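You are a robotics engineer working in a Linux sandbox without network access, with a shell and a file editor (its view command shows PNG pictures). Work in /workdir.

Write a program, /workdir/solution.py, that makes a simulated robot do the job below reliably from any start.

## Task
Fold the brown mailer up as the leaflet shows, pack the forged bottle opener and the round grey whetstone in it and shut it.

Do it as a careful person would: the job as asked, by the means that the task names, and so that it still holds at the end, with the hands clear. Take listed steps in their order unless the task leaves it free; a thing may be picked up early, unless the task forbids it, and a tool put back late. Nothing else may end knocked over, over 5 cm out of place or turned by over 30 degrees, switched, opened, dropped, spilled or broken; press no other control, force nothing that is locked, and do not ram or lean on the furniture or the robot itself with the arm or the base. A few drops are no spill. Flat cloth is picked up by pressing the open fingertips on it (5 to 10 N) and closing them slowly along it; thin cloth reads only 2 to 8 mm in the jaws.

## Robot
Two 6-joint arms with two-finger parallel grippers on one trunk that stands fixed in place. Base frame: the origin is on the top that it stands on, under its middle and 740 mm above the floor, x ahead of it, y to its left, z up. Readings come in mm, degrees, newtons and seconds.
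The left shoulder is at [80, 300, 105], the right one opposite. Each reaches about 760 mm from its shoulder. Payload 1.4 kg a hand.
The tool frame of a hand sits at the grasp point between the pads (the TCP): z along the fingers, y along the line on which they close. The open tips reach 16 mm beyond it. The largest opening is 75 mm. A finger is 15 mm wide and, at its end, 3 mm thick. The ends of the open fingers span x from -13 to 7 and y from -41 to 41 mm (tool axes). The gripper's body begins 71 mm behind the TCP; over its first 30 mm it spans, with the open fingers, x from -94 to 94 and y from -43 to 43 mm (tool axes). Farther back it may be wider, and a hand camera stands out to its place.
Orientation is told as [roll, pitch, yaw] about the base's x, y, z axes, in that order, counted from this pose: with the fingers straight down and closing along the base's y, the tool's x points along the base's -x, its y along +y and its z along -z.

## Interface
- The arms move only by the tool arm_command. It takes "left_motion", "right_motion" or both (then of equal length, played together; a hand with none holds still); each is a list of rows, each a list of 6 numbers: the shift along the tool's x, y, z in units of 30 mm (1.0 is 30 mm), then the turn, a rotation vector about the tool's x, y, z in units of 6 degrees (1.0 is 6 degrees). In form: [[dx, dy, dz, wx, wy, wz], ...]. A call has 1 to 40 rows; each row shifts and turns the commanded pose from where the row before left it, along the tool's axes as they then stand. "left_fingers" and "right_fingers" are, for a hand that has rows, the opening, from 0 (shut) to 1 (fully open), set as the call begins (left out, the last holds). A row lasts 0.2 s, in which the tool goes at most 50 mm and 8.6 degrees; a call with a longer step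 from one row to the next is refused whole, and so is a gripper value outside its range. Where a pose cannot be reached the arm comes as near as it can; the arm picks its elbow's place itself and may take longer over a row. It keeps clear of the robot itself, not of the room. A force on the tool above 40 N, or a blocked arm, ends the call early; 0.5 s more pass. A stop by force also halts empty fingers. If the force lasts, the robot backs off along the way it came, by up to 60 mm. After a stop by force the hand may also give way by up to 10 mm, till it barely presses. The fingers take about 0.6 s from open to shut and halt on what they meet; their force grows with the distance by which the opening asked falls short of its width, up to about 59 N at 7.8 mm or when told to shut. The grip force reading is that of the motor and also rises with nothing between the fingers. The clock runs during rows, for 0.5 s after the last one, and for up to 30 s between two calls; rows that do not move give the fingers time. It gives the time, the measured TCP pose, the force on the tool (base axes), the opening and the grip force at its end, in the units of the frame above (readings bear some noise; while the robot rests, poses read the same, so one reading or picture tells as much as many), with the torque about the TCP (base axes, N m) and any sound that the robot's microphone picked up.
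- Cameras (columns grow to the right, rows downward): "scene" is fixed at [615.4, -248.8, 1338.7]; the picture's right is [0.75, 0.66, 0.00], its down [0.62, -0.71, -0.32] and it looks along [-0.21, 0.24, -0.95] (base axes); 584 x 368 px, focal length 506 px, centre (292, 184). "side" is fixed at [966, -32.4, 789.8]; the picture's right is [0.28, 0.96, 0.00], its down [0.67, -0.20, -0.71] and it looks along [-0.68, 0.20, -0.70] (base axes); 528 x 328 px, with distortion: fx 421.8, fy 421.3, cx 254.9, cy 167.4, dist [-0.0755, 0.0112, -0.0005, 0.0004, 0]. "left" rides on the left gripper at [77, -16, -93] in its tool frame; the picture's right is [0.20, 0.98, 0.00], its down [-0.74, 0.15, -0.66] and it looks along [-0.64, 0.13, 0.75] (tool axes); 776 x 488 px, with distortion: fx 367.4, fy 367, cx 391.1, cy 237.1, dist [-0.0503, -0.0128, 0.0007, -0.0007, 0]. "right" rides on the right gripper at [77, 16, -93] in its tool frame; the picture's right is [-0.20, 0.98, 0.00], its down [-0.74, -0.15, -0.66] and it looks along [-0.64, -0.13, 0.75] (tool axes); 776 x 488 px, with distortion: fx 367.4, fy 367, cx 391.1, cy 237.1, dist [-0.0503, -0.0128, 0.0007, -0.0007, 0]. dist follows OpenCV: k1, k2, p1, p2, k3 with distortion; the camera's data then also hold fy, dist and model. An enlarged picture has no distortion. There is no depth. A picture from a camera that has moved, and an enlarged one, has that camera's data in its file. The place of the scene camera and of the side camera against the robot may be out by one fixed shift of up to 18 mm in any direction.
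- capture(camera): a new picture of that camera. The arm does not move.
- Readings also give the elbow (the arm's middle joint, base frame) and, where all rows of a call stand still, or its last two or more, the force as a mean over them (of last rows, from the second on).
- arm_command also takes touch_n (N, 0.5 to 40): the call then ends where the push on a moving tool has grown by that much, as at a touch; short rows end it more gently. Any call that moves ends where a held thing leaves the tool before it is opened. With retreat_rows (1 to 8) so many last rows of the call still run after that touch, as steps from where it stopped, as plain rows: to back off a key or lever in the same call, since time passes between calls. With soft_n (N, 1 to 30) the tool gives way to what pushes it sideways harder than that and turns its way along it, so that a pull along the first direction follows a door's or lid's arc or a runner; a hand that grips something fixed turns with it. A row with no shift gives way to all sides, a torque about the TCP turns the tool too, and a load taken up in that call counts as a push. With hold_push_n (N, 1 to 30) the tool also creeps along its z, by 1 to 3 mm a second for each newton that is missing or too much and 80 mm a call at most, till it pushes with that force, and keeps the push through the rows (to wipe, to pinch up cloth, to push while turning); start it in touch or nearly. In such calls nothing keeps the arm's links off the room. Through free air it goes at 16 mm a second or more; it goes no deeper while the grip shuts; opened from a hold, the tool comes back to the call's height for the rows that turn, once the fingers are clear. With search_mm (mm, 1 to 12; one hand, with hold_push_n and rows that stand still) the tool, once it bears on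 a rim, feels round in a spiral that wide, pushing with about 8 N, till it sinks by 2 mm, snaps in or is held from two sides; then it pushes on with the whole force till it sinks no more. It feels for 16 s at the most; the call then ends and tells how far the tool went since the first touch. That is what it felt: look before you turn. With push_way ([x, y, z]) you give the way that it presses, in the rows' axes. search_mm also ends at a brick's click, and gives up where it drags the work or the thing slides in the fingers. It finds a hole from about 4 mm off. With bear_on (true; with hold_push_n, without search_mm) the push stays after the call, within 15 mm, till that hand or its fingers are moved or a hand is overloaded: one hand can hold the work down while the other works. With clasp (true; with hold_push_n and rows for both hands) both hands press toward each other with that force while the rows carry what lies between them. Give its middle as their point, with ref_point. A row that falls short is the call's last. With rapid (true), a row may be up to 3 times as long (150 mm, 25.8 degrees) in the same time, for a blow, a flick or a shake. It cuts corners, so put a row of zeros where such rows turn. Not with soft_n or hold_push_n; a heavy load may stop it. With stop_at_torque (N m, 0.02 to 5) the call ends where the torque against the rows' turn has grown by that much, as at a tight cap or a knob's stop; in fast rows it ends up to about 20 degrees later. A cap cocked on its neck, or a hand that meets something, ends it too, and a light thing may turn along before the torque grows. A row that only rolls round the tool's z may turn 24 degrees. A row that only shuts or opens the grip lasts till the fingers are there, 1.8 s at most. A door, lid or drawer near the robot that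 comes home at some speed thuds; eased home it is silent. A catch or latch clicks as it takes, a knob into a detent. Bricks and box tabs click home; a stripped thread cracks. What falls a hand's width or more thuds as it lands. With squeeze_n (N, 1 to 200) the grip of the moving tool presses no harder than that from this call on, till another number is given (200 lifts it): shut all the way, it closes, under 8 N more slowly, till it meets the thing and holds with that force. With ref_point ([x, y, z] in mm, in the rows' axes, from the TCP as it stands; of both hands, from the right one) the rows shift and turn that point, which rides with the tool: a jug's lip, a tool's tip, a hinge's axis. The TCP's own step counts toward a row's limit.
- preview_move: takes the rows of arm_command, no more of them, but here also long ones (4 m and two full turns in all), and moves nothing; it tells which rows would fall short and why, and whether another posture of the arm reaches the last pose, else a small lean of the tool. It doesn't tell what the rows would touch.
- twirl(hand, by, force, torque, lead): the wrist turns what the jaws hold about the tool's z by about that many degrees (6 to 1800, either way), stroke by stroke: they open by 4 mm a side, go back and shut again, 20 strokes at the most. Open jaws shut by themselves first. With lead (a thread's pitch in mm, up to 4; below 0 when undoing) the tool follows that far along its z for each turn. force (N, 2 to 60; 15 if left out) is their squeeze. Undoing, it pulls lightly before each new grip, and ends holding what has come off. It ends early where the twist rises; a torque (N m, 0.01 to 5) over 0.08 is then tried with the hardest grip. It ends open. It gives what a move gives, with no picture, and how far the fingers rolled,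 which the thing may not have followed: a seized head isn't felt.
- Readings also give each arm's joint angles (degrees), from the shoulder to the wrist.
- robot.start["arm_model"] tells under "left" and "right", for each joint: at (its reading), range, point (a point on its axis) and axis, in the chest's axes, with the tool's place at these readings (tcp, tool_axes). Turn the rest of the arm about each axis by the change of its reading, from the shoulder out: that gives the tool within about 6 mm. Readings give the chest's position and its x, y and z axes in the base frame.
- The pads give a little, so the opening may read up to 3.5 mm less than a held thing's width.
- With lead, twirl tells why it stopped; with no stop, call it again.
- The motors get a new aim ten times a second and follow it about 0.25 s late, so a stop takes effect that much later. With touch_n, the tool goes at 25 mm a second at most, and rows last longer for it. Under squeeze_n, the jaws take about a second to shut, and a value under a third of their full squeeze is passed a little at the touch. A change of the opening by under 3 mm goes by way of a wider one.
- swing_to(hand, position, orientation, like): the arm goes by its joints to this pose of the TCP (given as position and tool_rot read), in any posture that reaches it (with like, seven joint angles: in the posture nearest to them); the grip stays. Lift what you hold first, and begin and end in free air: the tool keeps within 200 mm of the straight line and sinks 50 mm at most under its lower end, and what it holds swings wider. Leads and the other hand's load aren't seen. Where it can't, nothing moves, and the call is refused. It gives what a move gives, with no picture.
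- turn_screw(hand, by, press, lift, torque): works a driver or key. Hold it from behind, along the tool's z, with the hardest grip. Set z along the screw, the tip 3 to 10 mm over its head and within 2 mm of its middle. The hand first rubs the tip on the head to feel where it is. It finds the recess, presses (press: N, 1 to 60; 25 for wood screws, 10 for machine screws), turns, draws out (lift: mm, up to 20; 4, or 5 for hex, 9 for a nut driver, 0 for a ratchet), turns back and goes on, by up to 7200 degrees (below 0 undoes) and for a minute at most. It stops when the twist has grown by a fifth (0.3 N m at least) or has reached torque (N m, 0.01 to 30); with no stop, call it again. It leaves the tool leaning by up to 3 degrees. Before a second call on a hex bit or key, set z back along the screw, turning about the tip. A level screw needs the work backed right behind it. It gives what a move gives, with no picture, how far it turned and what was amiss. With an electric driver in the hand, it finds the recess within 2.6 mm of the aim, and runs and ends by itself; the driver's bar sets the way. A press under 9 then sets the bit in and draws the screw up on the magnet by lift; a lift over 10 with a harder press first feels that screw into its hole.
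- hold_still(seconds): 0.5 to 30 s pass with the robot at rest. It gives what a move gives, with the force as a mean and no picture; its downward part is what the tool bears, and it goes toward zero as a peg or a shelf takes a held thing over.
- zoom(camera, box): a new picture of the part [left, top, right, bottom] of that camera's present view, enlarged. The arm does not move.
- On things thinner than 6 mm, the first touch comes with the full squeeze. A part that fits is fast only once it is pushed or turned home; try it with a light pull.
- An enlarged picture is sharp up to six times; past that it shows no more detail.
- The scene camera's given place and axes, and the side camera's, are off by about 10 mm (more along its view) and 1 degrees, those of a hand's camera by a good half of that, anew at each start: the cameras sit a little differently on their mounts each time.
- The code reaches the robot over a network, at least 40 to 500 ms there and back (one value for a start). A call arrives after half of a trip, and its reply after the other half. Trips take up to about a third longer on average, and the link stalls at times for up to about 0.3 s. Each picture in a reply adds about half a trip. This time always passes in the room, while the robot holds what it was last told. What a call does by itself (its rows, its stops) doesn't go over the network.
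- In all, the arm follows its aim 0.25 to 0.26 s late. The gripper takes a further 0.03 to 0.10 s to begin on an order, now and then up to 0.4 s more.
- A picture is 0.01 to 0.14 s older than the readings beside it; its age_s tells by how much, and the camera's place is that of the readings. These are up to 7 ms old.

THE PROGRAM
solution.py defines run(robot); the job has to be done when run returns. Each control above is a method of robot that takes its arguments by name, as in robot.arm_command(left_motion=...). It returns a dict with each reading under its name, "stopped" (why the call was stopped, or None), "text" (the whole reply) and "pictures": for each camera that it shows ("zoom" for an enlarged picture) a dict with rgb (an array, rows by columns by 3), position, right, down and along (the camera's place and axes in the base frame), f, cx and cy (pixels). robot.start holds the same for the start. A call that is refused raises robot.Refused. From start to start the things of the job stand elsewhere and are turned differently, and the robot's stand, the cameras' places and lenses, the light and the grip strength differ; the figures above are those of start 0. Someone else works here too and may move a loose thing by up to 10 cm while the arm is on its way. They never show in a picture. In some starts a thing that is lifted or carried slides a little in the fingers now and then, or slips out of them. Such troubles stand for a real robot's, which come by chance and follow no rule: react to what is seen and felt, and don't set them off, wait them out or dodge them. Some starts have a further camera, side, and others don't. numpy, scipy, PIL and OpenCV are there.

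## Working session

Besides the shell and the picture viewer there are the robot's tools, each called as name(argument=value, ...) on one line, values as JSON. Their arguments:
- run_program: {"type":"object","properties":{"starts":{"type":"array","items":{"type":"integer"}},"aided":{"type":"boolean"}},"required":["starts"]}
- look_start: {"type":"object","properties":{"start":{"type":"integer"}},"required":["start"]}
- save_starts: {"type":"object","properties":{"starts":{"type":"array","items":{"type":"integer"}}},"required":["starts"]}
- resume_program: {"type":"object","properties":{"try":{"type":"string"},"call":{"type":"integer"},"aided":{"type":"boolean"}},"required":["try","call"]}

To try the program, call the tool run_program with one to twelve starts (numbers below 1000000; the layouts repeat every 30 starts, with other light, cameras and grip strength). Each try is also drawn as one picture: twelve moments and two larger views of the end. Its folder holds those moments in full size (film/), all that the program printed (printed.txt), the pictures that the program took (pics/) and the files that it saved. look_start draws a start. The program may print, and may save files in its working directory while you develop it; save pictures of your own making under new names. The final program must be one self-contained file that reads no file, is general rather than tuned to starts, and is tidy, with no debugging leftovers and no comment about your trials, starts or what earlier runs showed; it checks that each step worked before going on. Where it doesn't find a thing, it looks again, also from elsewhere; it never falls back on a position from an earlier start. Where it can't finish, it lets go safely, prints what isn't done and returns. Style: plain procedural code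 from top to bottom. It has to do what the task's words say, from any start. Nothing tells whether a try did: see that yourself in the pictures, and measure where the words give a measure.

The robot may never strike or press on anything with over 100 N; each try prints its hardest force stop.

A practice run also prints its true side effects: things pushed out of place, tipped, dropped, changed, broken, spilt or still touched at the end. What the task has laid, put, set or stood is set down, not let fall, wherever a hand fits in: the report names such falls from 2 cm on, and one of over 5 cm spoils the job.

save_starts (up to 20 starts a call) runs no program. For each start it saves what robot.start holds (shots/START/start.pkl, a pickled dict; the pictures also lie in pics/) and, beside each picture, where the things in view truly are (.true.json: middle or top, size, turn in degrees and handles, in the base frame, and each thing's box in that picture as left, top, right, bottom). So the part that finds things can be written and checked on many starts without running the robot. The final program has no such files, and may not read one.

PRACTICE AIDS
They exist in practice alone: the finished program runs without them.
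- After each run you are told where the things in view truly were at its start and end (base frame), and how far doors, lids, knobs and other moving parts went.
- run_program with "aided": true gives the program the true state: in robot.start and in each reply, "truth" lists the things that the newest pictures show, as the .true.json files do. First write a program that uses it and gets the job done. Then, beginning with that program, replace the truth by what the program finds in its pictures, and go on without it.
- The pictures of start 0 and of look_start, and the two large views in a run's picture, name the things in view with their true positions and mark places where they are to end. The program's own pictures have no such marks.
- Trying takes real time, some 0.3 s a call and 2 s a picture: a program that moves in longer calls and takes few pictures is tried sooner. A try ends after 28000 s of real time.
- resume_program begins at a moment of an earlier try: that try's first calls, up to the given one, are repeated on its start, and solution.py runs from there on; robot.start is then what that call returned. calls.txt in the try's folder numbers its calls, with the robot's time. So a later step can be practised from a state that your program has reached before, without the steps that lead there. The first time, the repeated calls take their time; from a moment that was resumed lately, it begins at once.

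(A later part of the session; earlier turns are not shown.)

```bash
cd /workdir; cat dev/arm.py dev/see.py
```

```text
# The arms: joint ranges, stiffness (N mm per radian) and link lengths.
SIDE = {"left": 1, "right": -1}
RANGE = np.array([[-148, 173], [-88, 118], [2, 175], [-88, 88], [2, 178], [-118, 118]], float)
STIFFNESS = np.array([80, 80, 80, 10, 10, 10]) * 1e3
UPPER, FORE, FORE_BEND, WRIST, TOOL = 264.0, 252.24, np.radians(13.76), 74.0, np.array([44.1, 0, 165.9])
UP, TIP = np.array([0, 0, 1.0]), np.array([0, 0, 16.0])
FINGER = [(16, -5, 5, 0, 2.5), (0, -13, 7, 0, 4.5), (-10, -24, 7, 0, 6.5), (-20, -35, 7, 0, 10),
          (-35, -52, 8, 0, 16.5), (-57, -85, 10, 0, 26)]
state = {}


def about(i, angle):
    """Rotation about the x, y or z axis, in radians."""
    m, j, k = np.eye(3), (i + 1) % 3, (i + 2) % 3
    m[j, j] = m[k, k] = np.cos(angle)
    m[k, j], m[j, k] = np.sin(angle), -np.sin(angle)
    return m


def turn_of(matrix):
    """Rotation vector in degrees."""
    return np.degrees(Rotation.from_matrix(matrix).as_rotvec())


def forward(hand, joints):
    """Place and axes of the TCP."""
    s, q = SIDE[hand], np.radians(joints)
    a, b, c = q[1], q[1] + q[2] - FORE_BEND, q[1] + q[2] + q[3]
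    swing = about(2, -s * q[0])
    wrist = swing @ [20 + UPPER * np.sin(a) + FORE * np.sin(b) + WRIST * np.sin(c), 0,
                     UPPER * np.cos(a) + FORE * np.cos(b) + WRIST * np.cos(c)] + [60, 300 * s, 105]
    axes = swing @ about(1, c) @ about(0, -s * (q[4] - np.pi / 2)) @ about(2, -s * q[5])
    return wrist + axes @ TOOL, axes


def inverse(hand, place, axes):
    """Joint angles for a pose of the TCP, and by how much they stay within reach."""
    s = SIDE[hand]
    w = place - axes @ TOOL - [60, 300 * s, 105]
    swing = np.arctan2(w[1], w[0])
    m = about(2, -swing) @ axes
    pitch = np.arctan2(m[0, 2], m[2, 2]) % (2 * np.pi)
    r, z = np.hypot(w[0], w[1]) - 20 - WRIST * np.sin(pitch), w[2] - WRIST * np.cos(pitch)
    bend = np.arccos(np.clip((r * r + z * z - UPPER ** 2 - FORE ** 2) / (2 * UPPER * FORE), -1, 1))
    lift = np.arctan2(r, z) - np.arctan2(FORE * np.sin(bend), UPPER + FORE * np.cos(bend))
    q = np.degrees([-s * swing, lift, bend + FORE_BEND, pitch - lift - bend - FORE_BEND,
                    np.pi / 2 - s * np.arcsin(np.clip(-m[1, 2], -1, 1)), -s * np.arctan2(m[1, 0], m[1, 1])])
    return q, min(np.min(q - RANGE[:, 0]), np.min(RANGE[:, 1] - q), UPPER + FORE - np.hypot(r, z))


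def jacobian(hand, joints, point):
    """Shift of a point of the tool (mm) and the tool's turn (degrees) for one degree of each joint."""
    place, axes = forward(hand, joints)
    columns = []
    for step in np.eye(6) * 0.01:
        p, r = forward(hand, joints + step)
        d = r @ axes.T
        columns.append(np.r_[p + r @ point - place - axes @ point, np.degrees([d[2, 1], d[0, 2], d[1, 0]])] / 0.01)
    return np.array(columns).T


def call(name, **arguments):
    """One call to the robot; keeps the newest readings."""
    reply = getattr(state["robot"], name)(**arguments)
    if "left_position" in reply:
        state["reply"] = reply
    return reply


def joints_read(hand):
    return np.delete(np.array(state["reply"][hand + "_joint angles"], float), 2)


def joints_now(hand):
    """The joint readings, refined by the pose reading."""
    reply = state["reply"]
    axes = Rotation.from_euler("xyz", reply[hand + "_tool_rot"], degrees=True).as_matrix() @ np.diag([-1.0, 1, -1])
    q = joints_read(hand)
    p, r = forward(hand, q)
    slope = jacobian(hand, q, np.zeros(3))
    miss = np.r_[reply[hand + "_position"] - p, turn_of(axes @ r.T)]
    weight = np.diag([1, 1, 1, 4, 4, 4]) / 0.3 ** 2
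    return q + np.linalg.solve(slope.T @ weight @ slope + np.eye(6) / 0.12 ** 2, slope.T @ weight @ miss)


def offsets(hand):
    """By how much the true joint angles differ from their readings."""
    return state["belief"][3:9] if hand == "left" else state["belief"][9:15]


def box_frame():
    x, y, yaw = state["belief"][:3]
    return np.array([x, y, 0.0]), spin(UP, yaw)


def width(hand):
    return state["reply"][hand + "_width"]


def hand_pose(hand, point=TIP):
    """Where a point of the tool truly is, and the tool's axes, in the box's frame."""
    p, r = forward(hand, joints_now(hand) + offsets(hand))
    centre, frame = box_frame()
    return frame.T @ (p + r @ point - centre), frame.T @ r


def pose(place, axes, point=TIP, push=(0, 0, 0)):
    """A waypoint in the box's frame: that point of the tool at that place, pushing with that force."""
    return np.array(place, float), axes, np.array(point, float), np.array(push, float)


def pointing(z, x):
    """Tool axes with the fingers along z and the camera's side toward x."""
    z = unit(z)
    x = unit(np.array(x, float) - z * np.dot(x, z))
    return np.stack([x, np.cross(z, x), z], 1)


def solve(hand, waypoint):
    """Joint readings at a waypoint, the extra aim that gives its push, and the room left in reach."""
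    place, axes, point, push = waypoint
    centre, frame = box_frame()
    q, room = inverse(hand, centre + frame @ (place - axes @ point), frame @ axes)
    extra = np.zeros(6)
    if push.any():
        extra = np.degrees(np.degrees(jacobian(hand, q, point)[:3].T @ (frame @ push)) / STIFFNESS)
    q = q - offsets(hand)
    return q, extra, min(room, inverse(hand, *forward(hand, q + extra))[1])


def trace(hand, waypoints, step, turn):
    """Joint goals and extra aims, one for each row, along straight lines through the waypoints."""
    p, r = forward(hand, state["goal"][hand] + offsets(hand))
    centre, frame = box_frame()
    p, r, had, out = frame.T @ (p - centre), frame.T @ r, state["extra"][hand], []
    for place, axes, point, push in waypoints:
        start, rotation = p + r @ point, turn_of(axes @ r.T)
        extra = solve(hand, (place, axes, point, push))[1]
        count = int(np.ceil(max(np.linalg.norm(place - start) / step, np.linalg.norm(rotation) / turn,
                                np.abs(extra - had).max() / 2.5, 1)))
        for t in np.arange(1, count + 1) / count:
            between = Rotation.from_rotvec(np.radians(rotation * t)).as_matrix() @ r
            q, _, room = solve(hand, pose(start + t * (place - start), between, point))
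            if room < 0:
                raise Stuck("the %s arm cannot reach its way" % hand)
            out.append((q, had + t * (extra - had)))
        p, r, had = place - axes @ point, axes, extra
    return out


def take_stock(hand):
    """Takes the measured pose as the commanded one, as the robot does at the start and after a stop."""
    q = joints_now(hand)
    state["goal"][hand], state["aim"][hand] = q, forward(hand, q)
    state["extra"][hand], state["lead"][hand] = np.zeros(6), np.zeros(6)


def play(plans, fingers=None, rest=0, **options):
    """Runs joint goals on one or both arms, leading each joint by its friction."""
    fingers, count = fingers or {}, max(len(plan) for plan in plans.values())
    aims = {}
    for hand, plan in plans.items():
        plan = plan or [(state["goal"][hand], state["extra"][hand])]
        at, lead, aims[hand] = joints_now(hand), state["lead"][hand], []
        if state["extra"][hand].any():
            at = state["goal"][hand]
        for q, extra in plan + plan[-1:] * (max(count, 1) - len(plan)):
            moving = np.abs(q - at) > 0.1
            lead = np.where(moving, np.sign(q - at), lead)
            at = np.where(moving, q, at)
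            aims[hand].append(np.clip(q + extra + lead * state["slack"][hand] + state["bias"][hand],
                                      RANGE[:, 0] + 0.5, RANGE[:, 1] - 0.5))
        state["goal"][hand], state["extra"][hand], state["lead"][hand] = *plan[-1], lead
    rows = {hand: [] for hand in plans}
    for i in range(max(count, 1)):
        ends = {hand: forward(hand, aims[hand][i]) for hand in plans}
        parts = max(int(max(np.linalg.norm(ends[h][0] - state["aim"][h][0]) / 48,
                            np.linalg.norm(turn_of(state["aim"][h][1].T @ ends[h][1])) / 8.4)) + 1 for h in plans)
        for hand in plans:
            (p, r), (p1, r1) = state["aim"][hand], ends[hand]
            rotation = turn_of(r.T @ r1) / parts
            for _ in range(parts):
                rows[hand].append([float(v) for v in np.r_[r.T @ (p1 - p) / parts / 30, rotation / 6]])
                r = r @ Rotation.from_rotvec(np.radians(rotation)).as_matrix()
            state["aim"][hand] = ends[hand]
    for hand in plans:
        rows[hand] += [[0.0] * 6] * rest
    for first in range(0, len(rows[hand]), 40):
        arguments = {h + "_motion": rows[h][first:first + 40] for h in plans}
        arguments.update({h + "_fingers": float(np.clip(mm / 75, 0, 1)) for h, mm in fingers.items()})
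        reply = call("arm_command", **arguments, **options)
        if reply["stopped"] or "out of reach" in reply["text"]:
            for hand in plans:
                take_stock(hand)
            if "left the tool" not in (reply["stopped"] or ""):
                raise Stuck("a move was stopped: %s" % (reply["stopped"] or "out of reach"))
            done = min(min(range(len(plan)), key=lambda i: np.abs(plan[i][0] - state["goal"][hand]).max(), default=0)
                       for hand, plan in plans.items())
            return play({hand: plan[done:] for hand, plan in plans.items()}, fingers, rest, **options)


def move(hand, waypoints, opening=None, step=20, turn=6, rest=0, **options):
    """Moves one hand along straight lines; step and turn are those of a row of 0.2 s."""
    play({hand: trace(hand, waypoints, step, turn)}, None if opening is None else {hand: opening}, rest, **options)


def swing(goals, fingers=None):
    """Moves hands through free air to lists of joint angles."""
    plans = {}
    for hand, stations in goals.items():
        q, plans[hand] = state["goal"][hand], []
        for goal in np.array(stations, float):
            count = int(np.abs((goal - q) / [5, 5, 6, 7, 7, 8]).max()) + 2
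            plans[hand] += [(q + (goal - q) * t, np.zeros(6)) for t in np.arange(1, count + 1) / count]
            q = goal
    play(plans, fingers)


def travel(waypoints, fingers=None):
    """Moves hands through free air, joint by joint."""
    goals = {hand: [solve(hand, waypoint) for waypoint in way] for hand, way in waypoints.items()}
    for hand, way in goals.items():
        if min(room for _, _, room in way) < 0:
            raise Stuck("the %s arm cannot reach its goal" % hand)
    swing({hand: [q for q, _, _ in way] for hand, way in goals.items()}, fingers)


class Stuck(Exception):
    """A step that cannot be done."""


def finger_points(opening, side):
    """Corners of one finger in the tool's frame, section by section."""
    return np.array([[(x, side * (opening / 2 + y), z) for x in (x0, x1) for y in (y0, y1)] for z, x0, x1, y0, y1 in FINGER], float)


def tool_view(hand):
    """A new picture of a hand's camera, with the camera's place in the tool's frame."""
    pic = dict(call("capture", camera=hand)["pictures"][hand])
    s = SIDE[hand]
    u, _, v = np.linalg.svd([[0.2028 * s, 0.9792, 0], [-0.7390, 0.1531 * s, -0.6561], [-0.6425, 0.1331 * s, 0.7547]])
    pic["right"], pic["down"], pic["along"] = u @ v
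    pic["position"] = np.array([77.3, -15.7 * s, -93.2])
    return moved(pic, *state["mount"][hand], np.zeros(3))


def find_tip(pic, opening, side):
    """The middle of the last few pixels of a fingertip that is seen against the card."""
    tip, root = project(pic, [[3, side * (opening / 2 + 1.5), 16], [3, side * (opening / 2 + 4.5), -10]])[0]
    corner, ahead = tip.astype(int) - [60, 40], unit(tip - root)
    part = tint(cv2.GaussianBlur(pic["rgb"], (0, 0), 0.7))[corner[1]:corner[1] + 115, corner[0]:corner[0] + 120]
    warmth = cv2.GaussianBlur(part[..., 0] + part[..., 1] + part[..., 2], (0, 0), 1.0)
    level = (np.percentile(warmth, 3) + np.percentile(warmth, 60)) / 2
    blob = cv2.morphologyEx((warmth < level).astype(np.uint8), cv2.MORPH_OPEN, np.ones((5, 5), np.uint8))
    count, labels, stats, _ = cv2.connectedComponentsWithStats(blob)
    if count < 2:
        return None
    points = np.argwhere(labels == 1 + np.argmax(stats[1:, 4]))[:, ::-1]
    end = points[np.argsort(points @ ahead)[-30:]].mean(0) + corner
    size = 4
    grid = (np.stack(np.meshgrid(*[np.arange(-16 * size, 16 * size + 1) / size] * 2), -1) + end)
    bright = sample(pic["rgb"].astype(np.float32), grid) @ np.array([0.6, 0.4, 0], np.float32)
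    bright = cv2.GaussianBlur(bright, (0, 0), 2.0)
    near = np.linalg.norm(grid - end + 7 * ahead, axis=-1) < 3
    dark, light = np.median(bright[near]), np.median(bright[(grid - end) @ ahead > 7])
    if light < 1.25 * dark:
        return None
    blob = cv2.morphologyEx((bright < (dark + light) / 2).astype(np.uint8), cv2.MORPH_OPEN, np.ones((13, 13), np.uint8))
    labels = cv2.connectedComponents(blob)[1]
    points = grid[labels == np.median(labels[near])]
    return points[np.argsort(points @ ahead)[-70 * size * size:]].mean(0)


def find_mount(hand):
    """Finds how a hand's camera sits, from its open fingertips over the card."""
    state["mount"][hand] = np.eye(3), np.zeros(3)
    pic, opening = tool_view(hand), 75.0
    tips = [find_tip(pic, opening, side) for side in (-1, 1)]
    if tips[0] is None or tips[1] is None:
        return False
    marks = np.array([[TIP_MARK[0], side * (opening / 2 + TIP_MARK[1]), TIP_MARK[2]] for side in (-1, 1)])
    spread, x = np.array([0.4, 0.4, 0.4, 6, 6, 6]), np.zeros(6)

    def mount(x):
        turn = Rotation.from_rotvec(np.radians(x[:3])).as_matrix()
        return turn, x[3:] + pic["position"] - turn @ pic["position"]

    def miss(x):
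        return np.r_[(project(moved(pic, *mount(x), np.zeros(3)), marks)[0] - tips).ravel() / 0.5, x / spread]

    fit = least_squares(miss, x)
    state["mount"][hand] = mount(fit.x)
    return np.sum(fit.fun ** 2) < 60


TIP_MARK = (3.3, 1.8, 15.8)


def finger_mask(pic, opening):
    """Where the hand's own fingers are in its picture."""
    mask = np.zeros(pic["rgb"].shape[:2], np.uint8)
    for side in (-1, 1):
        sections = project(pic, finger_points(opening, side))[0]
        for a, b in zip(sections[:-1], sections[1:]):
            cv2.fillConvexPoly(mask, cv2.convexHull(np.clip(np.r_[a, b], -3000, 3000).astype(np.int32)), 1)
    mask[int(0.8 * len(mask)):] = 1
    return cv2.dilate(mask, np.ones((17, 17), np.uint8))


def doubt(place=0.0, yaw=0.0):
    """Allows that the box has moved by about that much."""
    state["spread"][:3, :3] += np.diag([place, place, yaw]) ** 2


def look(hand, loose=None, reaches=(24, 12, 6, 4, 3), share=0.35):
    """Fits the mailer in a hand's picture; corrects the box's place, the arm's offsets and the loose folds."""
    pic = tool_view(hand)
    block, q = finger_mask(pic, width(hand)), joints_now(hand)
    own = slice(3, 9) if hand == "left" else slice(9, 15)
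    change = np.abs(q - state["looked"][hand]).max()
    state["spread"][own, own] += np.eye(6) * (0.1 + 0.01 * min(change, 60)) ** 2
    state["looked"][hand] = q
    tip, axes = hand_pose(hand)
    slope, frame = np.zeros((6, 15)), box_frame()[1]
    arm = jacobian(hand, q + offsets(hand), TIP)
    slope[:3, own], slope[3:, own] = frame.T @ arm[3:], frame.T @ arm[:3]
    slope[3:, :2], slope[2, 2], slope[3:, 2] = -frame.T[:, :2], -1, -np.radians(np.cross(UP, tip))
    expected = slope @ state["spread"] @ slope.T
    sd = np.sqrt(np.diag(expected))
    fit = fit_view(moved(pic, axes, tip - axes @ TIP, np.zeros(3)), state["folds"], loose or {},
                   2 * sd[:3] + 0.5, 2 * sd[3:] + 1.5, tip, reaches, block)
    if fit is None or fit["good"] < 40 or fit["share"] < share:
        return None
    gain = state["spread"] @ slope.T @ np.linalg.inv(expected + fit["cover"][:6, :6] + np.diag([0.1] * 3 + [0.2] * 3) ** 2)
    state["belief"] += gain @ fit["change"][:6]
    state["spread"] = (np.eye(15) - gain @ slope) @ state["spread"]
    state["folds"] = fit["folds"]
    return fit


def begin(robot):
    state.update(robot=robot, reply=robot.start, belief=np.zeros(15), folds={}, calibrated=set(),
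                 spread=np.diag([15.0, 15, 2] + [0.7, 1, 1, 2.5, 2.5, 2.5] * 2) ** 2)
    state["scene error"] = np.zeros(3)
    for key in ("goal", "aim", "extra", "lead", "slack", "bias", "mount", "looked"):
        state[key] = {}
    for hand in SIDE:
        q = joints_now(hand)
        state["goal"][hand], state["looked"][hand], state["aim"][hand] = q, q, forward(hand, q)
        for key in ("extra", "lead", "bias"):
            state[key][hand] = np.zeros(6)
        state["slack"][hand] = np.array([0.33, 0.75, 0.5, 0.33, 0.5, 0.5])
        state["mount"][hand] = np.eye(3), np.zeros(3)
```

```bash
cd /workdir; cat dev/find.py dev/job.py
```

```text
CARD_TINT = np.array([0.12, 0.17])


def robot_mask(pic, skip=None):
    """Where the robot stands in a picture."""
    limbs = [([10, 0, 0], [10, 0, 50], 55), ([10, 0, 0], [10, 0, 1000], 25)]
    for hand, s in SIDE.items():
        place, axes = forward(hand, joints_now(hand))
        foot, elbow, wrist = np.array([60, 300 * s, 0]), state["reply"][hand + "_elbow"], place - axes @ TOOL
        limbs += [(foot - [0, 70, 0], foot + [0, 70, 0], 45), (foot, foot + 130 * UP, 55), (foot + 105 * UP, elbow, 45)]
        if hand != skip:
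            limbs += [(elbow, wrist, 55), (wrist, place - 80 * axes[:, 2], 75), (wrist, place, 45), (wrist, place + axes @ [87, 0, -105], 25)]
    mask = np.zeros(pic["rgb"].shape[:2], np.uint8)
    for a, b, radius in limbs:
        for (u, v), depth in zip(*project(pic, np.linspace(a, b, 24))):
            if depth > 100 and max(abs(u), abs(v)) < 3000:
                cv2.circle(mask, (int(u), int(v)), int(pic["f"] * radius / depth), 1, -1)
    return mask


def picture(camera):
    """A new picture with its camera in the base frame, and with a mask of the robot."""
    if camera not in SIDE:
        pic = call("capture", camera=camera)["pictures"][camera]
        return {**pic, "mask": robot_mask(pic)}
    pic = tool_view(camera)
    place, axes = forward(camera, joints_now(camera) + offsets(camera))
    pic = {**moved(pic, axes, place, np.zeros(3)), "mask": finger_mask(pic, width(camera))}
    pic["mask"] |= robot_mask(pic, camera)
    return pic


def from_above(pic, centre, half, cell, height):
    """A picture laid out on a level plane round a place: its tints, and where they are valid."""
    steps = np.arange(-int(half / cell), int(half / cell) + 1) * cell
    x, y = np.meshgrid(centre[0] + steps, centre[1] + steps)
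    points = np.stack([x, y, np.full(x.shape, height)], -1)
    uv, depth = project(pic, points)
    rows, columns = pic["mask"].shape
    valid = (depth > 30) & (uv[..., 0] > 1) & (uv[..., 0] < columns - 2) & (uv[..., 1] > 1) & (uv[..., 1] < rows - 2)
    valid &= np.linalg.norm(points - pic["position"], axis=-1) < 4 * pic["position"][2]
    uv = np.clip(uv, -10, 2000)
    return sample(tint(cv2.GaussianBlur(pic["rgb"], (0, 0), 0.7)), uv), valid & (sample(pic["mask"], uv) == 0)


def best_match(evidence, shape, centre, cell, yaws):
    """The place, turn and score at which a stencil fits a map of evidence best."""
    middle, best = (len(shape) - 1) / 2, (-np.inf, None)
    for yaw in yaws:
        stencil = cv2.warpAffine(shape, cv2.getRotationMatrix2D((middle, middle), -float(yaw), 1), shape.shape)
        scores = cv2.matchTemplate(evidence.astype(np.float32), stencil, cv2.TM_CCORR)
        _, score, _, at = cv2.minMaxLoc(scores)
        if score > best[0]:
            best = score, np.r_[centre[:2] + (np.array(at) - (len(scores) - 1) / 2) * cell, yaw]
    return best[1], best[0] / np.abs(shape).sum()


def find_blank(pic, centre, reach, yaws):
    """The flat mailer's place and turn near a place, from its colour against the table, and how well it fits."""
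    cell, half = 5.0, 300
    steps = np.arange(-half, half + 1, cell)
    grid = np.stack(np.meshgrid(steps, steps), -1)
    card = np.any([inside(name, grid, 1.0) for name in NAMES], 0).astype(np.uint8)
    shape = card * np.where(cv2.erode(card, np.ones((13, 13))), 0.3, 1.0) - (cv2.dilate(card, np.ones((13, 13))) - card)
    colour, valid = from_above(pic, centre, half + reach, cell, CARD)
    if valid.sum() < 300:
        return None, 0.0
    bright = valid & (colour[..., 0] > np.percentile(colour[valid, 0], 85) - 0.45)
    counts = np.histogram2d(*colour[bright, 1:].T, bins=100, range=[[-0.3, 0.7]] * 2)[0]
    counts, (da, db) = cv2.GaussianBlur(counts, (0, 0), 2), np.round(CARD_TINT * 100).astype(int)
    pairs = counts[:-da, :-db] * counts[da:, db:]
    brown = np.array(np.unravel_index(pairs.argmax(), pairs.shape)) / 100 - 0.295 + CARD_TINT
    like = np.clip(3 - np.linalg.norm(colour[..., 1:] - brown, axis=-1) / 0.036, -1, 1)
    like[colour[..., 0] < np.median(colour[bright, 0]) - 0.8] = -0.3
    return best_match(like * valid, shape.astype(np.float32), np.array(centre, float), cell, yaws)


# Where the mailer is folded (x, y, yaw), and where its middle is kept while it is turned there.
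BENCH, TURNING_SPOT, MIDDLE = np.array([230.0, 4, -90]), np.array([236.0, 4]), np.array([0, 40.0, 0])
ALOFT = [0, -5, 62, 70, 90, 0]
HAND = {1: "right", -1: "left"}
TAG = {1: "+", -1: "-"}
X, Y = np.array([1.0, 0, 0]), np.array([0, 1.0, 0])


def to_box(point):
    centre, frame = box_frame()
    return frame.T @ (np.array(point, float) - centre)


def wrapped(degrees):
    return (degrees + 180) % 360 - 180


def leaning(toward, tilt, camera):
    """Tool axes with the hand leaning that way from upright, and its camera on the given side."""
    return spin(np.cross(UP, toward), tilt) @ pointing(-UP, camera)


def posed(s, out, back, camera):
    """Tool axes of the hand on side s, leaning outward and toward the lid; its camera is outward (0) or in front (90)."""
    lean = np.array([s * out, back, 1e-9])
    return leaning(lean * [1, 1, 0] + 1e-9 * X, np.hypot(out, back), spin(UP, -s * camera) @ X * s)


def facing(hand, place, tilt=12, roll=60):
    """Tool axes at a place for a hand that leans toward its own shoulder, its camera rolled aside."""
    back = unit((to_box([60, 300 * SIDE[hand], 0]) - place) * [1, 1, 0])
    return leaning(back, tilt, spin(UP, roll * SIDE[hand]) @ back)


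def both(waypoints, step=20, turn=6, **options):
    """Moves several hands at once along straight lines."""
    play({hand: trace(hand, way, step, turn) for hand, way in waypoints.items()}, **options)


def grip(hand, opening, squeeze=200, rest=2):
    play({hand: []}, {hand: opening}, rest, squeeze_n=squeeze)


def lift(*hands, by=40):
    """Takes the strain out of the arms where they stand, then lifts the hands."""
    ways = {}
    for hand in hands:
        place, axes = hand_pose(hand)
        ways[hand] = [pose(place, axes, push=(0, 0, -4))] if state["extra"][hand].any() else []
        ways[hand] += [pose(place + 4 * UP, axes), pose(place + by * UP, axes)]
    both(ways, step=12)


def bear_down(spots, force):
    """Sets fingertips on the card: {hand: (place, axes)}."""
    both({hand: [pose(place + 12 * UP, axes)] for hand, (place, axes) in spots.items()})
    both({hand: [pose(place - UP, axes), pose(place - UP, axes, push=-force * UP)] for hand, (place, axes) in spots.items()}, step=5)


def rise():
    """Takes both hands straight up, above all that stands on the table, and ahead of their shoulders."""
    ways = {}
    for hand in SIDE:
        place, axes = hand_pose(hand)
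        back = facing(hand, place, 0, 0)[:, 0]
        ways[hand] = [pose([*place[:2], z], spin(np.cross(UP, back), tilt) @ axes) for z, tilt in ((140, 8), (220, 24), (320, 44))]
    both(ways, step=30)
    swing({hand: [ALOFT] for hand in SIDE})


def on_card(point, margin=14):
    ring = point[:2] + margin * np.array([(np.cos(a), np.sin(a)) for a in np.arange(12) * np.pi / 6] + [(0, 0)])
    return np.any([inside(name, ring, 0.1) for name in NAMES], 0).all()


def slide(grips, goal):
    """Slides the flat mailer toward (x, y, yaw) under one fingertip or two: {hand: point of the card}."""
    force, creep = 8.0, 1.2
    bear_down({hand: (p, facing(hand, p)) for hand, p in grips.items()}, force)
    middle, angle = np.mean(list(grips.values()), 0), wrapped(goal[2] - state["belief"][2])
    shift = to_box([*goal[:2], 0] + spin(UP, goal[2]) @ middle) - middle
    count = int(max(np.linalg.norm(shift) / 14, abs(angle) / 4)) + 2
    ways = {}
    for hand, p in grips.items():
        path = [middle + t * shift + spin(UP, t * angle) @ (p - middle) - UP for t in np.linspace(0, creep, count + 1)]
        ways[hand] = [pose(b, facing(hand, b), push=force * (0.5 * unit(b - a + 1e-6) - UP)) for a, b in zip(path, path[1:])]
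    both(ways, step=50, turn=30)
    lift(*grips)
    state["belief"][:3] = goal
    find_flat(grips)


def find_flat(hands):
    """Finds the flat mailer again near where it was thought to be, under these hands."""
    expected = state["belief"][:3].copy()
    for camera in ["scene", *hands]:
        found, _ = find_blank(picture(camera), expected, 130, expected[2] + np.arange(-40, 41, 2))
        if found is not None:
            state["belief"][:3] = found + (state["scene error"] if camera == "scene" else 0)
            doubt(12, 3)
            if any(look(hand, reaches=WIDE, share=0.55) for hand in hands):
                if camera == "scene":
                    state["scene error"] = state["belief"][:3] - found
                return
    raise Stuck("the mailer is not where it was expected")


def hover(grips):
    """Brings hands over points of the flat card, looks, and shuts the fingers."""
    known = {hand: hand in state["calibrated"] for hand in grips}
    travel({hand: [pose(p + 45 * UP, facing(hand, p))] for hand, p in grips.items()}, {hand: 0 if known[hand] else 75 for hand in grips})
    state["calibrated"] |= {hand for hand in grips if not known[hand] and find_mount(hand)}
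    if not any([look(hand, reaches=WIDE, share=0.55) for hand in grips]):
        find_flat(grips)
    if not all(known.values()):
        play({hand: [] for hand in grips}, {hand: 0 for hand in grips}, 2)


WIDE = (40, 24, 12, 6, 4, 3)


def spot_for(yaw):
    """The mailer's place when its middle is on the turning spot."""
    return np.r_[TURNING_SPOT - (spin(UP, yaw) @ MIDDLE)[:2], yaw]


def elbow_room(hand, point):
    """How freely a hand works at a point: neither too near the robot nor too far from it."""
    reach = np.linalg.norm(to_box([60, 300 * SIDE[hand], 0]) - point)
    return min(reach - 200, 520 - reach, np.linalg.norm(to_box([10, 0, 0]) - point) - 160, 60)


def place_mailer():
    """Slides the flat mailer in front of the robot and turns its lid away from it."""
    for _ in range(12):
        miss = BENCH - state["belief"][:3]
        miss[2] = wrapped(miss[2])
        goal = spot_for(state["belief"][2])
        if np.linalg.norm(miss[:2]) < 14 and abs(miss[2]) < 4:
            return
        if np.linalg.norm(goal[:2] - state["belief"][:2]) > (35 if abs(miss[2]) > 20 else 65):
            options = [(hand, np.array([x, y, CARD])) for hand in SIDE for x in (-75, 0, 75) for y in (-85, -20, 40, 90, 160)]
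            hand, point = max(options, key=lambda option: elbow_room(*option) - np.linalg.norm(option[1] - MIDDLE) / 4)
            grips = {hand: point}
            swing({other: [ALOFT] for other in SIDE if other != hand})
        elif abs(miss[2]) > 20:
            stroke = miss[2] / np.ceil((abs(miss[2]) - 8) / 55)
            across = spin(UP, 90 - 0.58 * stroke - state["belief"][2]) @ X * 125
            middles = sorted((np.array([x, y, CARD]) for x in range(-40, 41, 5) for y in range(-10, 81, 5)), key=lambda p: np.linalg.norm(p - MIDDLE))
            middle = next(p for p in middles if on_card(p + across) and on_card(p - across))
            grips, goal = {"left": middle + across, "right": middle - across}, spot_for(state["belief"][2] + stroke)
        else:
            grips, goal = {HAND[s]: np.array([128.0 * s, 35, CARD]) for s in HAND}, BENCH
        hover(grips)
        slide(grips, goal)
        say("slid")
    raise Stuck("the mailer would not slide into place")


def fold(name):
    return state["folds"].get(name, 0.0)


def on_panel(name, folds, x, y, off=0.0):
    """The point that lies that far off a panel's outer face, and the panel's axes, at these folds."""
    turns, shifts = panel_frames({**state["folds"], **folds})
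    i = NAMES.index(name)
    return turns[i] @ [x, y, -off] + shifts[i], turns[i]


def prise():
    """Lifts the front wall off the table: one finger pins the base, the other holds the wall's edge by friction."""
    hand, flat, length, peak = "right", leaning(X, 12, X), 58.6, 58
    side = np.sign(flat[1, 1])

    def rolled(roll, opening, back=0, force=0):
        axes = spin(-X, roll) @ flat
        return pose([45, inset - 52.5, CARD - 1] - back * axes[:, 2], axes, TIP + side * opening / 2 * Y, -force * UP)

    def edge(angle):
        run, rise = inset + length * np.cos(np.radians(angle)), length * np.sin(np.radians(angle))
        return np.hypot(run, rise), np.degrees(np.arctan2(rise, run))

    for attempt in range(3):
        angle = max(fold("front"), 0)
        if angle >= 24:
            break
        inset = np.sqrt(70.5 ** 2 - (length * np.sin(np.radians(angle))) ** 2) - length * np.cos(np.radians(angle))
        (span, slope), (end_span, end_slope) = edge(angle), edge(peak)
        start = max(slope - 10, min(slope / 3, 3) - 4)
        end, narrow = start + end_slope - slope, np.cos(np.radians(slope - start))
        if attempt == 0:
            travel({hand: [rolled(start, 75, 70), rolled(start, 75, 25)]}, {hand: 75})
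            look(hand, {"front": 8})
        move(hand, [rolled(start, 75, 25), rolled(start, 75, 8)], step=10)
        look(hand, {"front": 8})
        move(hand, [rolled(start, 75), rolled(start, 75, 0, 10)], step=5)
        say("  landed %.1f" % start, hand)
        move(hand, [rolled(start, span * narrow, 0, 10)], 45, rest=6, squeeze_n=11)
        say("  pinched %.1f" % (span * narrow), hand)
        move(hand, [rolled(start, span * narrow, 0, 20)], rest=1)
        for k in (0.25, 0.5, 0.75, 1):
            move(hand, [rolled(start + k * (end - start), (span + k * k * (end_span - span)) * narrow, 0, 20)], turn=3.5)
            say("  rolled %.1f" % (end_span * narrow), hand)
        move(hand, [rolled(end, 75, 0, 15)], 75, rest=1, squeeze_n=200)
        move(hand, [rolled(end, 75, -1, 3), rolled(end - 10, 75, 25)], step=10)
        doubt(2, 1)
        state["folds"]["front"] = max(fold("front"), 14)
        look(hand, {"front": 12})
    say("prised", hand)
```

```bash
cd /workdir; cat dev/fold.py; cat dev/e22.py dev/e23.py; cat dev/build.py dev/dbg.py dev/logs.sh
```

```text
def porch(s, camera=45):
    """Where the hand on side s waits and looks, clear of the flaps."""
    return pose([190 * s, -5, 95], posed(s, 18, -8, camera))


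def withdraw(s, shift, *way, end=True):
    """Takes a hand off the card by a shift, then along that way to its porch."""
    hand = HAND[s]
    place, axes = hand_pose(hand)
    ease = [pose(place, axes, push=-3 * UP), pose(place + 3 * UP, axes)] if state["extra"][hand].any() else []
    move(hand, ease + [pose(place + shift, axes), *way] + [porch(s)] * end, step=25, turn=8)


def hold(s, place, axes, force=20, way=(), up=70, loose=None):
    """Presses the mailer on the table with a hand's shut fingers."""
    place = np.array(place, float)
    move(HAND[s], [*way, pose(place + up * UP, axes), pose(place + 22 * UP, axes)], 0, step=25, turn=8)
    doubt(3, 1.5)
    look(HAND[s], loose)
    move(HAND[s], [pose(place + 5 * UP, axes), pose(place - UP, axes)] + [pose(place - UP, axes, push=-k * force * UP) for k in (0.4, 0.7, 1)], step=8)


def behind_front(angle, out, push=0.0, away=0.0, up=0.0, opening=40):
    """The right hand's nearer finger on the front wall: at its edge while it is low, then on its outer face."""
    axes = spin(X, 15) @ posed(1, out, 0, 0)
    depth = np.clip(58.6 * np.sin(np.radians(angle)) - 4, 4, 15) if angle < 75 else 0
    place = on_panel("front", {"front": angle}, 25, -111.1 + 14 * (angle >= 75))[0]
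    point = [0, -np.sign(axes[1, 1]) * opening / 2, 16 - depth]
    return pose(place - away * Y + up * UP, axes, point, push * spin(-X, angle - 90 if angle > 90 else -(90 - angle) / 3) @ Y)


def grasp_front():
    """Draws the front wall upright and takes it between the right hand's fingers."""
    angle = fold("front")
    move("right", [behind_front(angle, 30, away=12, up=60), behind_front(angle, 30, away=12, up=14)], 40)
    doubt(2, 1)
    look("right", {"front": 5})
    angle = fold("front")
    move("right", [behind_front(angle, 30, away=9), behind_front(angle, 30, 1)], step=6); say("met", "right")
    for angles in (np.arange(angle, 50, 8), (54, 64, 74, 88)):
        move("right", [behind_front(a, 24 + a / 4, 2.5) for a in angles], step=6); say("drawn", "right")
    move("right", [behind_front(88, 46, opening=12)], 12)
    move("right", [cranked(0, -10)], step=10)
    grip("right", 0); say("gripped", "right")
    state["folds"]["front"] = 80


def cranked(back, roll, slid=0.0, press=0.0, drive=0.0, away=0.0):
    """The right hand on the front wall, with the base swung up about the back crease; it rolls as far as it can."""
    base, axes = spin(-X, back), posed(1, 48, 0, 0)
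    for less in range(25):
        turn = spin(-X, roll - less)
        place = [25, 52.5 - slid, CARD / 2] + base @ Y * -105 + turn @ (32 * UP - away * axes[:, 2])
        waypoint = pose(place, turn @ axes, push=base @ (press * Y + drive * UP))
        if solve("right", waypoint)[2] > 1.5:
            break
    return waypoint


def raise_front():
    """Folds the front wall well past upright with a fingertip, so that it stays standing."""
    angle = fold("front")
    move("right", [behind_front(angle, 30, away=12, up=40), behind_front(angle, 30, away=8)], 40)
    move("right", [behind_front(a, 30, 2) for a in np.arange(angle, 130, 10)] + [behind_front(142, 30, 4)], step=10); say("over", "right"); shot("front", (500, -100, 200))
    call("hold_still", seconds=12)
    move("right", [behind_front(a, 30) for a in (125, 100, 70)] + [behind_front(70, 30, away=6, up=40)], step=15)
    state["folds"]["front"] = 78
    look("right", {"front": 8}); say("front", "right")


def raise_back():
    """Creases the back wall: with it flat on the table, the base is swung right over it by the front wall."""
    withdraw(-1, [-20, 20, 30], end=False)
    move("right", [cranked(0, 4, 40, 0, -1)], step=10); say("nearer", "right")
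    state["belief"][:2] -= 40 * box_frame()[1][:2, 1]
    state["folds"]["front"] = 94
    doubt(4, 2)
    hold(-1, [-50, 82, CARD], posed(-1, 33, 28, 8), 16, up=30)
    move("right", [cranked(back, 4 + back / 5, 0, back / 18, 0.5 + back / 40) for back in range(8, 109, 10)], step=14); say("cranked", "right", "left"); shot("cranked", (500, -100, 200))
    withdraw(-1, [-25, 22, 15], pose([-215, 140, 80], posed(-1, 30, 15, 8)), pose([-260, 110, 130], posed(-1, 25, 0, 8)), end=False); say("left", "right")
    for back, roll in ((120, 32), (132, 39), (143, 45)):
        move("right", [cranked(back, roll, 0, 5, back / 32)], step=12); say("over", "right")
    move("right", [cranked(150, 45, 0, 5, 7)], step=12); say("over", "right")
    call("hold_still", seconds=25)
    move("right", [cranked(back, 4 + back / 4.5) for back in (126, 110, 90, 70, 50, 30, 15, 0)], step=16); say("flat", "right"); shot("flat", (500, -100, 200))
    move("right", [cranked(0, -10, -40, 0, -1)], step=10)
    state["belief"][:2] += 40 * box_frame()[1][:2, 1]
    state["folds"].update(back=72, front=80)
    doubt(4, 2)
    hold(-1, [-60, 22, CARD], posed(-1, 30, -3, 0), way=[porch(-1)], up=90, loose={"back": 8, "lid": 4})
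    grip("right", 30)
    move("right", [cranked(0, -12, away=65)]); say("free")
    state["folds"].update(front=45)
    look("right", {"front": 10, "back": 8}); say("free"); shot("free", (500, -100, 200))


def fold_ear(s, wall):
    """Sweeps an ear far round with a fingertip, so that it stays turned in."""
    hand, name, sy = HAND[s], wall + " ear" + TAG[s], 1 if wall == "back" else -1
    stance = {"front": [(42, -13, 110), (44, -13, 110), (46, -13, 110), (48, -13, 112), (48, -13, 115)],
              "back": [(60, 0, 80), (58, -10, 95), (54, -18, 112), (50, -25, 125), (45, -28, 133)]}[wall]

    def behind(angle, off=3.0, push=0.0, shift=(0, 0, 0)):
        place, panel = on_panel(name, {name: angle}, s * 129, sy * 74.5, off)
        axes = posed(s, *[np.interp(angle, (0, 35, 70, 105, 140), values) for values in zip(*stance)])
        return pose(place + np.array(shift) * [s, 1, 1], axes, push=push * panel[:, 2])

    move(hand, [pose([195 * s, sy * 45, 70], behind(0)[1]), behind(0, 18, 0, (42, 0, 26))], 0, step=25, turn=8)
    doubt(2, 1)
    look(hand, {wall: 4, name: 4})
    move(hand, [behind(0, 16)] + [behind(a, 3, 1.2) for a in range(0, 131, 15)] + [behind(142, 3, 1.6)], step=12, rest=15); say("swept", hand); shot(name, (400 * s, -200, 300))
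    move(hand, [behind(a, 4) for a in (125, 100, 75)] + [behind(60, 10), behind(60, 14, 0, (30, 0, 25))], step=14)
    state["folds"][name] = 78
    look(hand, {wall: 6, name: 8}); say("ear", hand)


def fold_ears(s):
    fold_ear(s, "front")
    fold_ear(s, "back")
    move(HAND[s], [porch(s)], step=25, turn=8)


def on_wall(s, angle=90.0, tip=0.0, shift=0.0, press=0.0, away=0.0):
    """The hand on side s with the front wall between its fingers; the mailer tipped toward that side, or shifted."""
    axes = spin(X, 90 - angle) @ posed(s, 33, 0, 0)
    place = on_panel("front", {"front": angle}, 42 * s, -84.5, -CARD / 2)[0] - away * axes[:, 2]
    edge, turn = X * 99 * s, spin(s * Y, tip)
    return pose(edge + turn @ (place - edge) + shift * X, turn @ axes, push=-press * UP)


def grasp_wall(s):
    """Takes the front wall between the fingers of the hand on side s and holds it upright."""
    hand = HAND[s]
    move(hand, [pose([110 * s, -60, 120], posed(s, 30, -8, 10)), on_wall(s, fold("front"), away=58)], 36, step=25, turn=8)
    doubt(3, 1.5)
    look(hand, {"front": 8})
    move(hand, [on_wall(s, fold("front"))], step=10)
    grip(hand, 0)
    move(hand, [on_wall(s, press=3)], step=10); say("holding", hand)
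    state["folds"]["front"] = 90


def shift_mailer(s, shift):
    """The hand that holds the front wall slides the mailer along its length."""
    move(HAND[s], [on_wall(s, shift=shift, press=1)], step=12)
    state["belief"][:2] += (hand_pose(HAND[s])[0][0] - on_wall(s)[0][0]) * box_frame()[1][:2, 0]
    doubt(4, 2)


def press_ears(s):
    """Presses both ears on side s down with the two fingertips, which holds the front and back walls upright."""
    hand, ears = HAND[s], {"front ear" + TAG[s]: -1, "back ear" + TAG[s]: 1}

    def astride(walls, up=0.0, force=0.0):
        front, back = (on_panel(name, walls, 132.2 * s, 99.4 * sy, -CARD / 2)[0] for name, sy in ears.items())
        across = unit(back - front)
        axes = pointing(np.cross(across, np.cross(posed(s, 22, 0, 0)[:, 2], across)), s * np.cross(across, UP))
        return pose((front + back) / 2 + up * UP, axes, push=-force * UP), np.linalg.norm(back - front) - 3

    loose = {"front": 4, "back": 3, **dict.fromkeys(ears, 8)}
    for up in (50, 14):
        waypoint, opening = astride({}, up)
        move(hand, [waypoint], opening)
        doubt(2, 1)
        look(hand, loose)
    waypoint, opening = astride({})
    move(hand, [astride({}, 5)[0], waypoint, astride({}, 0, 5)[0]], opening, step=5); say("landed", hand)
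    for t in (0.5, 1):
        waypoint, opening = astride({name: fold(name) + t * (goal - fold(name)) for name, goal in zip(loose, (93, 93, 82, 82))}, 0, 7)
        move(hand, [waypoint], opening, step=3, squeeze_n=8); say("pressed", hand)
    state["folds"].update(front=90, back=90)


def roll_side(s):
    """Raises an outer side wall and rolls its inner wall over the ears."""
    hand, tag = HAND[s], TAG[s]

    def finger(outer, curl, out, front, opening=60.0, push=0.0, off=2.0):
        folds = {"outer" + tag: outer, "top" + tag: curl * 0.55, "inner" + tag: curl * 0.45}
        place, panel = on_panel("inner" + tag, folds, 194 * s, -5, off)
        axes = posed(s, out, -front, 90)
        return pose(place, axes, TIP + Y * np.sign(-s * axes[0, 1]) * opening / 2, push * panel[:, 2])

    grasp_wall(-s)
    shift_mailer(-s, -s * 50 + to_box([*BENCH[:2], 0])[0])
    start = finger(34, 24, 42, 0)
    move(hand, [pose([255 * s, -5, 85], *start[1:3])], 60, step=25, turn=8)
    look(hand, {"back": 5}); say("shifted", hand)
    move(HAND[-s], [on_wall(-s, tip=23)], turn=4); say("tipped", HAND[-s])
    move(hand, [pose([230 * s, -5, 66], *start[1:3]), start], step=12); shot("under", (0, -500, 200))
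    move(HAND[-s], [on_wall(-s), on_wall(-s, press=16)], turn=4); say("lowered", hand); shot("lowered", (0, -500, 200))
    for rows in (((46, 30, 42, 3), (60, 35, 40, 6)), ((75, 40, 36, 10), (90, 46, 32, 14))):
        move(hand, [finger(*row, push=1) for row in rows], step=10); say("upright", hand)
    shot("upright", (0, -500, 200))
    for row in ((94, 70, 28, 20), (94, 96, 26, 24)):
        move(hand, [finger(*row, push=1.5)], step=8); say("over", hand)
    move(hand, [finger(92, 100, 24, 26, 52, 1.5)], 52, step=8); say("caught", hand)
    shot("caught", (200, -500, 200)); mark("over" + tag)
    move(HAND[-s], [on_wall(-s), on_wall(-s, 82)], rest=1)
    grip(HAND[-s], 20); say("eased", hand)
    move(HAND[-s], [on_wall(-s, 82, away=60)], step=15); say("let go", hand)
    state["folds"].update({"front": 78, "outer" + tag: 90, "top" + tag: 65, "inner" + tag: 35, "front ear" + tag: 90, "back ear" + tag: 95})
    press_ears(-s); shot("pressed", (-300, -500, 200)); mark("pressed" + tag)
    for row in ((90, 116, 20, 26, 41), (90, 132, 14, 26, 34), (90, 146, 8, 26, 27), (90, 160, 4, 26, 20), (90, 172, 2, 26, 14), (90, 181, 0, 26, 0)):
        move(hand, [finger(*row, off=0)], row[4], step=8, rest=1, squeeze_n=20); say("pinch", hand)
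    shot("pinched", (200, -500, 200)); mark("pinched" + tag)
    grip(hand, 0); say("hard", hand)
    grip(hand, 26); say("opened", hand); return
    withdraw(s, [0, -20, 70], end=False); say("side", hand)
    state["folds"].update({name + tag: 90 for name in ("outer", "top", "inner", "front ear", "back ear")}, front=86, back=84)
    look(hand, {"front": 6, "back": 6}); shot("side", (0, -500, 300))
    move(hand, [porch(s)], step=25, turn=8)
def fine(tag, t='+'):
    F=true_folds(); print('      ', tag, ' '.join('%s=%.1f'%(k,F[k+t]) for k in ('outer','top','inner')), 'grip', state['reply']['right_grip_force'], state['reply']['right_width'])
def trial():
    s=1; hand='right'; tag='+'
    def finger(outer, curl, out, front, opening=60.0, push=0.0, off=2.0):
        folds = {"outer" + tag: outer, "top" + tag: min(curl * 0.5, 60), "inner" + tag: curl - min(curl * 0.5, 60)}
        place, panel = on_panel("inner" + tag, folds, 196 * s, -5, off)
        axes = posed(s, out, -front, 90)
        return pose(place, axes, TIP + Y * np.sign(-s * axes[0, 1]) * opening / 2, push * panel[:, 2])
    move(HAND[-s], [on_wall(-s), on_wall(-s, 82)], rest=1)
    grip(HAND[-s], 20)
    move(HAND[-s], [on_wall(-s, 82, away=60)], step=15); say("let go", hand)
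    for row in ((90, 116, 22, 26, 41), (90, 132, 16, 26, 34), (90, 146, 12, 26, 27), (90, 158, 8, 26, 20)):
        move(hand, [finger(*row, off=0)], row[4], step=8, rest=1, squeeze_n=15); say("pinch", hand); fine('')
    state["folds"].update({"front": 80, "outer" + tag: 90, "top" + tag: 50, "inner" + tag: 100, "front ear" + tag: 90, "back ear" + tag: 90})
    mark('jam')
    press_ears(-s); fine('pressed'); call('capture', camera='left'); call('capture', camera='right'); mark('pressed')
    for w, q in ((16, 15), (12, 15), (0, 15), (0, 200)):
        move(hand, [finger(90, 172, 8, 26, 14, off=0)], w, rest=2, squeeze_n=q); say("pinch", hand); fine('')
    call('capture', camera='left'); call('capture', camera='right')
    move(hand, [finger(90, 180, -12, 26, 9, off=0)], rest=2); say('rolled', hand); fine('')
    grip(hand, 26); say("opened", hand); fine('')
def fine(tag, t='+'):
    F=true_folds(); print('      ', tag, ' '.join('%s=%.1f'%(k,F[k+t]) for k in ('outer','top','inner')), state['reply']['right_contact_force'])
def trial():
    s=1; hand='right'; tag='+'
    A=posed(1,2,-8,0)
    move(hand,[pose([91,0,75],A)],0); doubt(2,1); look(hand,{'front':3,'back':3})
    for f in (0,5,10,15,20,26,32):
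        move(hand,[pose([90,0,62],A,push=-f*UP)],step=5); say('press %d'%f,hand); fine('')
    lift(hand); say('off',hand); fine('')
    call('hold_still',seconds=10); fine('')
    look(hand,{'front':6,'back':6}); say('later'); mark('side+')
"""build.py EXPERIMENT [RUN:CALL|RUN:MARK ...]: assembles a development solution.py"""
import sys,base64,zlib,os,pickle,glob,re
parts=['model','fit','arm','see']+[p for p in('find','job','fold','pack') if os.path.exists(f'/workdir/dev/{p}.py')]+['dbg',sys.argv[1]]
s=''.join(open(f'/workdir/dev/{p}.py').read() for p in parts); B=[]
for a in sys.argv[2:]:
    r,c=a.split(':')
    for d in sorted(glob.glob(f'/workdir/runs/{int(r):03d}_*' if r.isdigit() else '/workdir/runs/'+r)):
        m=[c] if c.isdigit() else re.findall(r'MARK %s (\d+)'%c,open(d+'/log.txt').read())
        if not m: continue
        L=[l for l in pickle.load(open(d+'/log.pkl','rb')) if l[0]<=int(m[-1])]; T={}
        for l in L:
            for t in l[2].get('truth') or []: T[t['name'].replace('brown mailer ','')]=dict(t,n=l[0])
        R=L[-1][3]['reply']; print(os.path.basename(d),'call',L[-1][0],L[-1][1])
        B.append((list(map(float,[*R['left_elbow'],*R['right_elbow'],*R['left_position'],*R['right_position']])),base64.b64encode(zlib.compress(pickle.dumps((L[-1][0],L[-1][3],T)))).decode()))
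s+='\nBLOB=%r\n'%B
s+='''
def run(robot):
    try:
        if BLOB:
            R=robot.start; k=np.r_[R['left_elbow'],R['right_elbow'],R['left_position'],R['right_position']] if 'left_elbow' in R else 0
            restore(robot,min(BLOB,key=lambda b:np.abs(np.array(b[0])-k).sum())[1])
        else: begin(robot); _note(robot.start)
        trial()
    except Exception:
        import traceback; print(traceback.format_exc()[-700:])
    dump()
'''
open('/workdir/solution.py','w').write(s)


# ---- development only ----
import builtins, pickle, copy, base64, zlib, time as _time
np.set_printoptions(precision=1, suppress=True, linewidth=220)
_LOG = open('log.txt', 'w'); _D = {'n': 0, 'log': [], 'truth': {}, 'looks': 0}
def print(*a): builtins.print(*a, file=_LOG, flush=True)
def _note(r):
    for t in r.get('truth') or []: _D['truth'][t['name'].replace('brown mailer ', '')] = dict(t, n=_D['n'])
_call = call
def call(name, **a):
    r = _call(name, **a); _D['n'] += 1; _note(r)
    rem = [l for l in r['text'].split('\n') if l and not l.startswith(('time', 'left_', 'right_', 'chest', 'left joints', 'right joints'))] if name == 'arm_command' else []
    if rem: print('   REMARK', _D['n'], rem)
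    _D['log'].append([_D['n'], name, {k: v for k, v in r.items() if k != 'pictures'}, snap()])
    if len(_D['log']) % 10 == 0: dump()
    return r
def snap(): return copy.deepcopy({k: v for k, v in state.items() if k != 'robot'} | {'reply': {k: v for k, v in state['reply'].items() if k not in ('pictures', 'truth', 'arm_model')}})
def dump(): pickle.dump(_D['log'], open('log.pkl', 'wb'))
TN = {'front wall': 'front', 'back wall': 'back', 'lid': 'lid', 'tuck flap': 'tuck'}
for _s, _t in (('right', '+'), ('left', '-')):
    for _a, _b in (('outer wall', 'outer'), ('wall top', 'top'), ('inner wall', 'inner'), ('front ear', 'front ear'), ('back ear', 'back ear'), ('lid wing', 'wing')):
        TN[_s + ' ' + _a] = _b + _t
def true_folds(): return {TN[k]: t['now'] for k, t in _D['truth'].items() if k in TN}
def true_box(): b = _D['truth']['brown mailer']; return np.array([*b['centre'][:2], b['yaw']])
def say(tag='', *hands):
    out = [tag, '#%d' % _D['n'], 't%.0f' % state['reply']['time']]
    for h in hands:
        p, r = hand_pose(h); out += [h[0].upper(), p.round().astype(int), 'w%.0f' % width(h), 'off', (p - hand_goal(h)).round().astype(int)]
    if 'brown mailer' in _D['truth']:
        b = _D['truth']['brown mailer']
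        out += ['| box', true_box().astype(int), b['centre'][2], b['tilt'], ' '.join('%s%s=%.0f' % ('' if t['n'] == _D['n'] else '~', TN[k].replace('front ear', 'fe').replace('back ear', 'be'), t['now']) for k, t in _D['truth'].items() if k in TN and abs(t['now']) > 0.9)]
    print(*out)
def mark(name): _D['log'][-1][3] = snap(); print('MARK', name, _D['n']); dump()
def restore(robot, blob):
    _D['n'], s, _D['truth'] = pickle.loads(zlib.decompress(base64.b64decode(blob))); state.update(s); state['robot'] = robot
_look = look
def look(hand, *a, **k):
    fit = _look(hand, *a, **k)
    _D['log'][-1][3] = snap()
    if fit is None: print('   look', hand, _D['n'], 'FAILED'); return None
    im = fit['camera']['rgb'][:, :, ::-1].copy()
    for u, g in zip(*fit['marks']): cv2.circle(im, (int(round(u[0] * 16)), int(round(u[1] * 16))), 18, (0, 255, 0) if g else (0, 0, 255), -1, cv2.LINE_AA, 4)
    cv2.putText(im, '%d %s' % (_D['n'], hand), (5, 24), 0, 0.8, (0, 255, 255), 2); cv2.imwrite('fit_%03d.jpg' % _D['n'], im)
    loose = (a[0] if a else k.get('loose')) or {}
    print('   look', hand, _D['n'], 'good', fit['good'], '%.2f' % fit['share'], 'chg', fit['change'][:6], 'box', state['belief'][:3], 'dq', offsets(hand), ' '.join('%s=%.0f(%.0f)' % (n, fit['folds'][n], s) for n, s in zip(loose, fit['sd'][6:])))
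    return fit
def shot(*a, **k): pass
def force(h):
    q = joints_now(h); dq = state['goal'][h] + state['extra'][h] - q
    return box_frame()[1].T @ np.linalg.lstsq(np.degrees(jacobian(h, q, TIP)[:3]).T[:5] / STIFFNESS[:5, None], np.radians(dq)[:5], rcond=None)[0]
def hand_goal(h):
    p, r = forward(h, state['goal'][h] + offsets(h)); return to_box(p + r @ TIP)
#!/bin/bash
# logs.sh [PATTERN]: logs of the newest run number
n=$(ls /workdir/runs | tail -1 | cut -c1-3); for d in /workdir/runs/${n}_*; do echo "== $(basename $d)"; grep -E "${1:-.}" $d/log.txt | cut -c1-${W:-230}; done; date +%T
```

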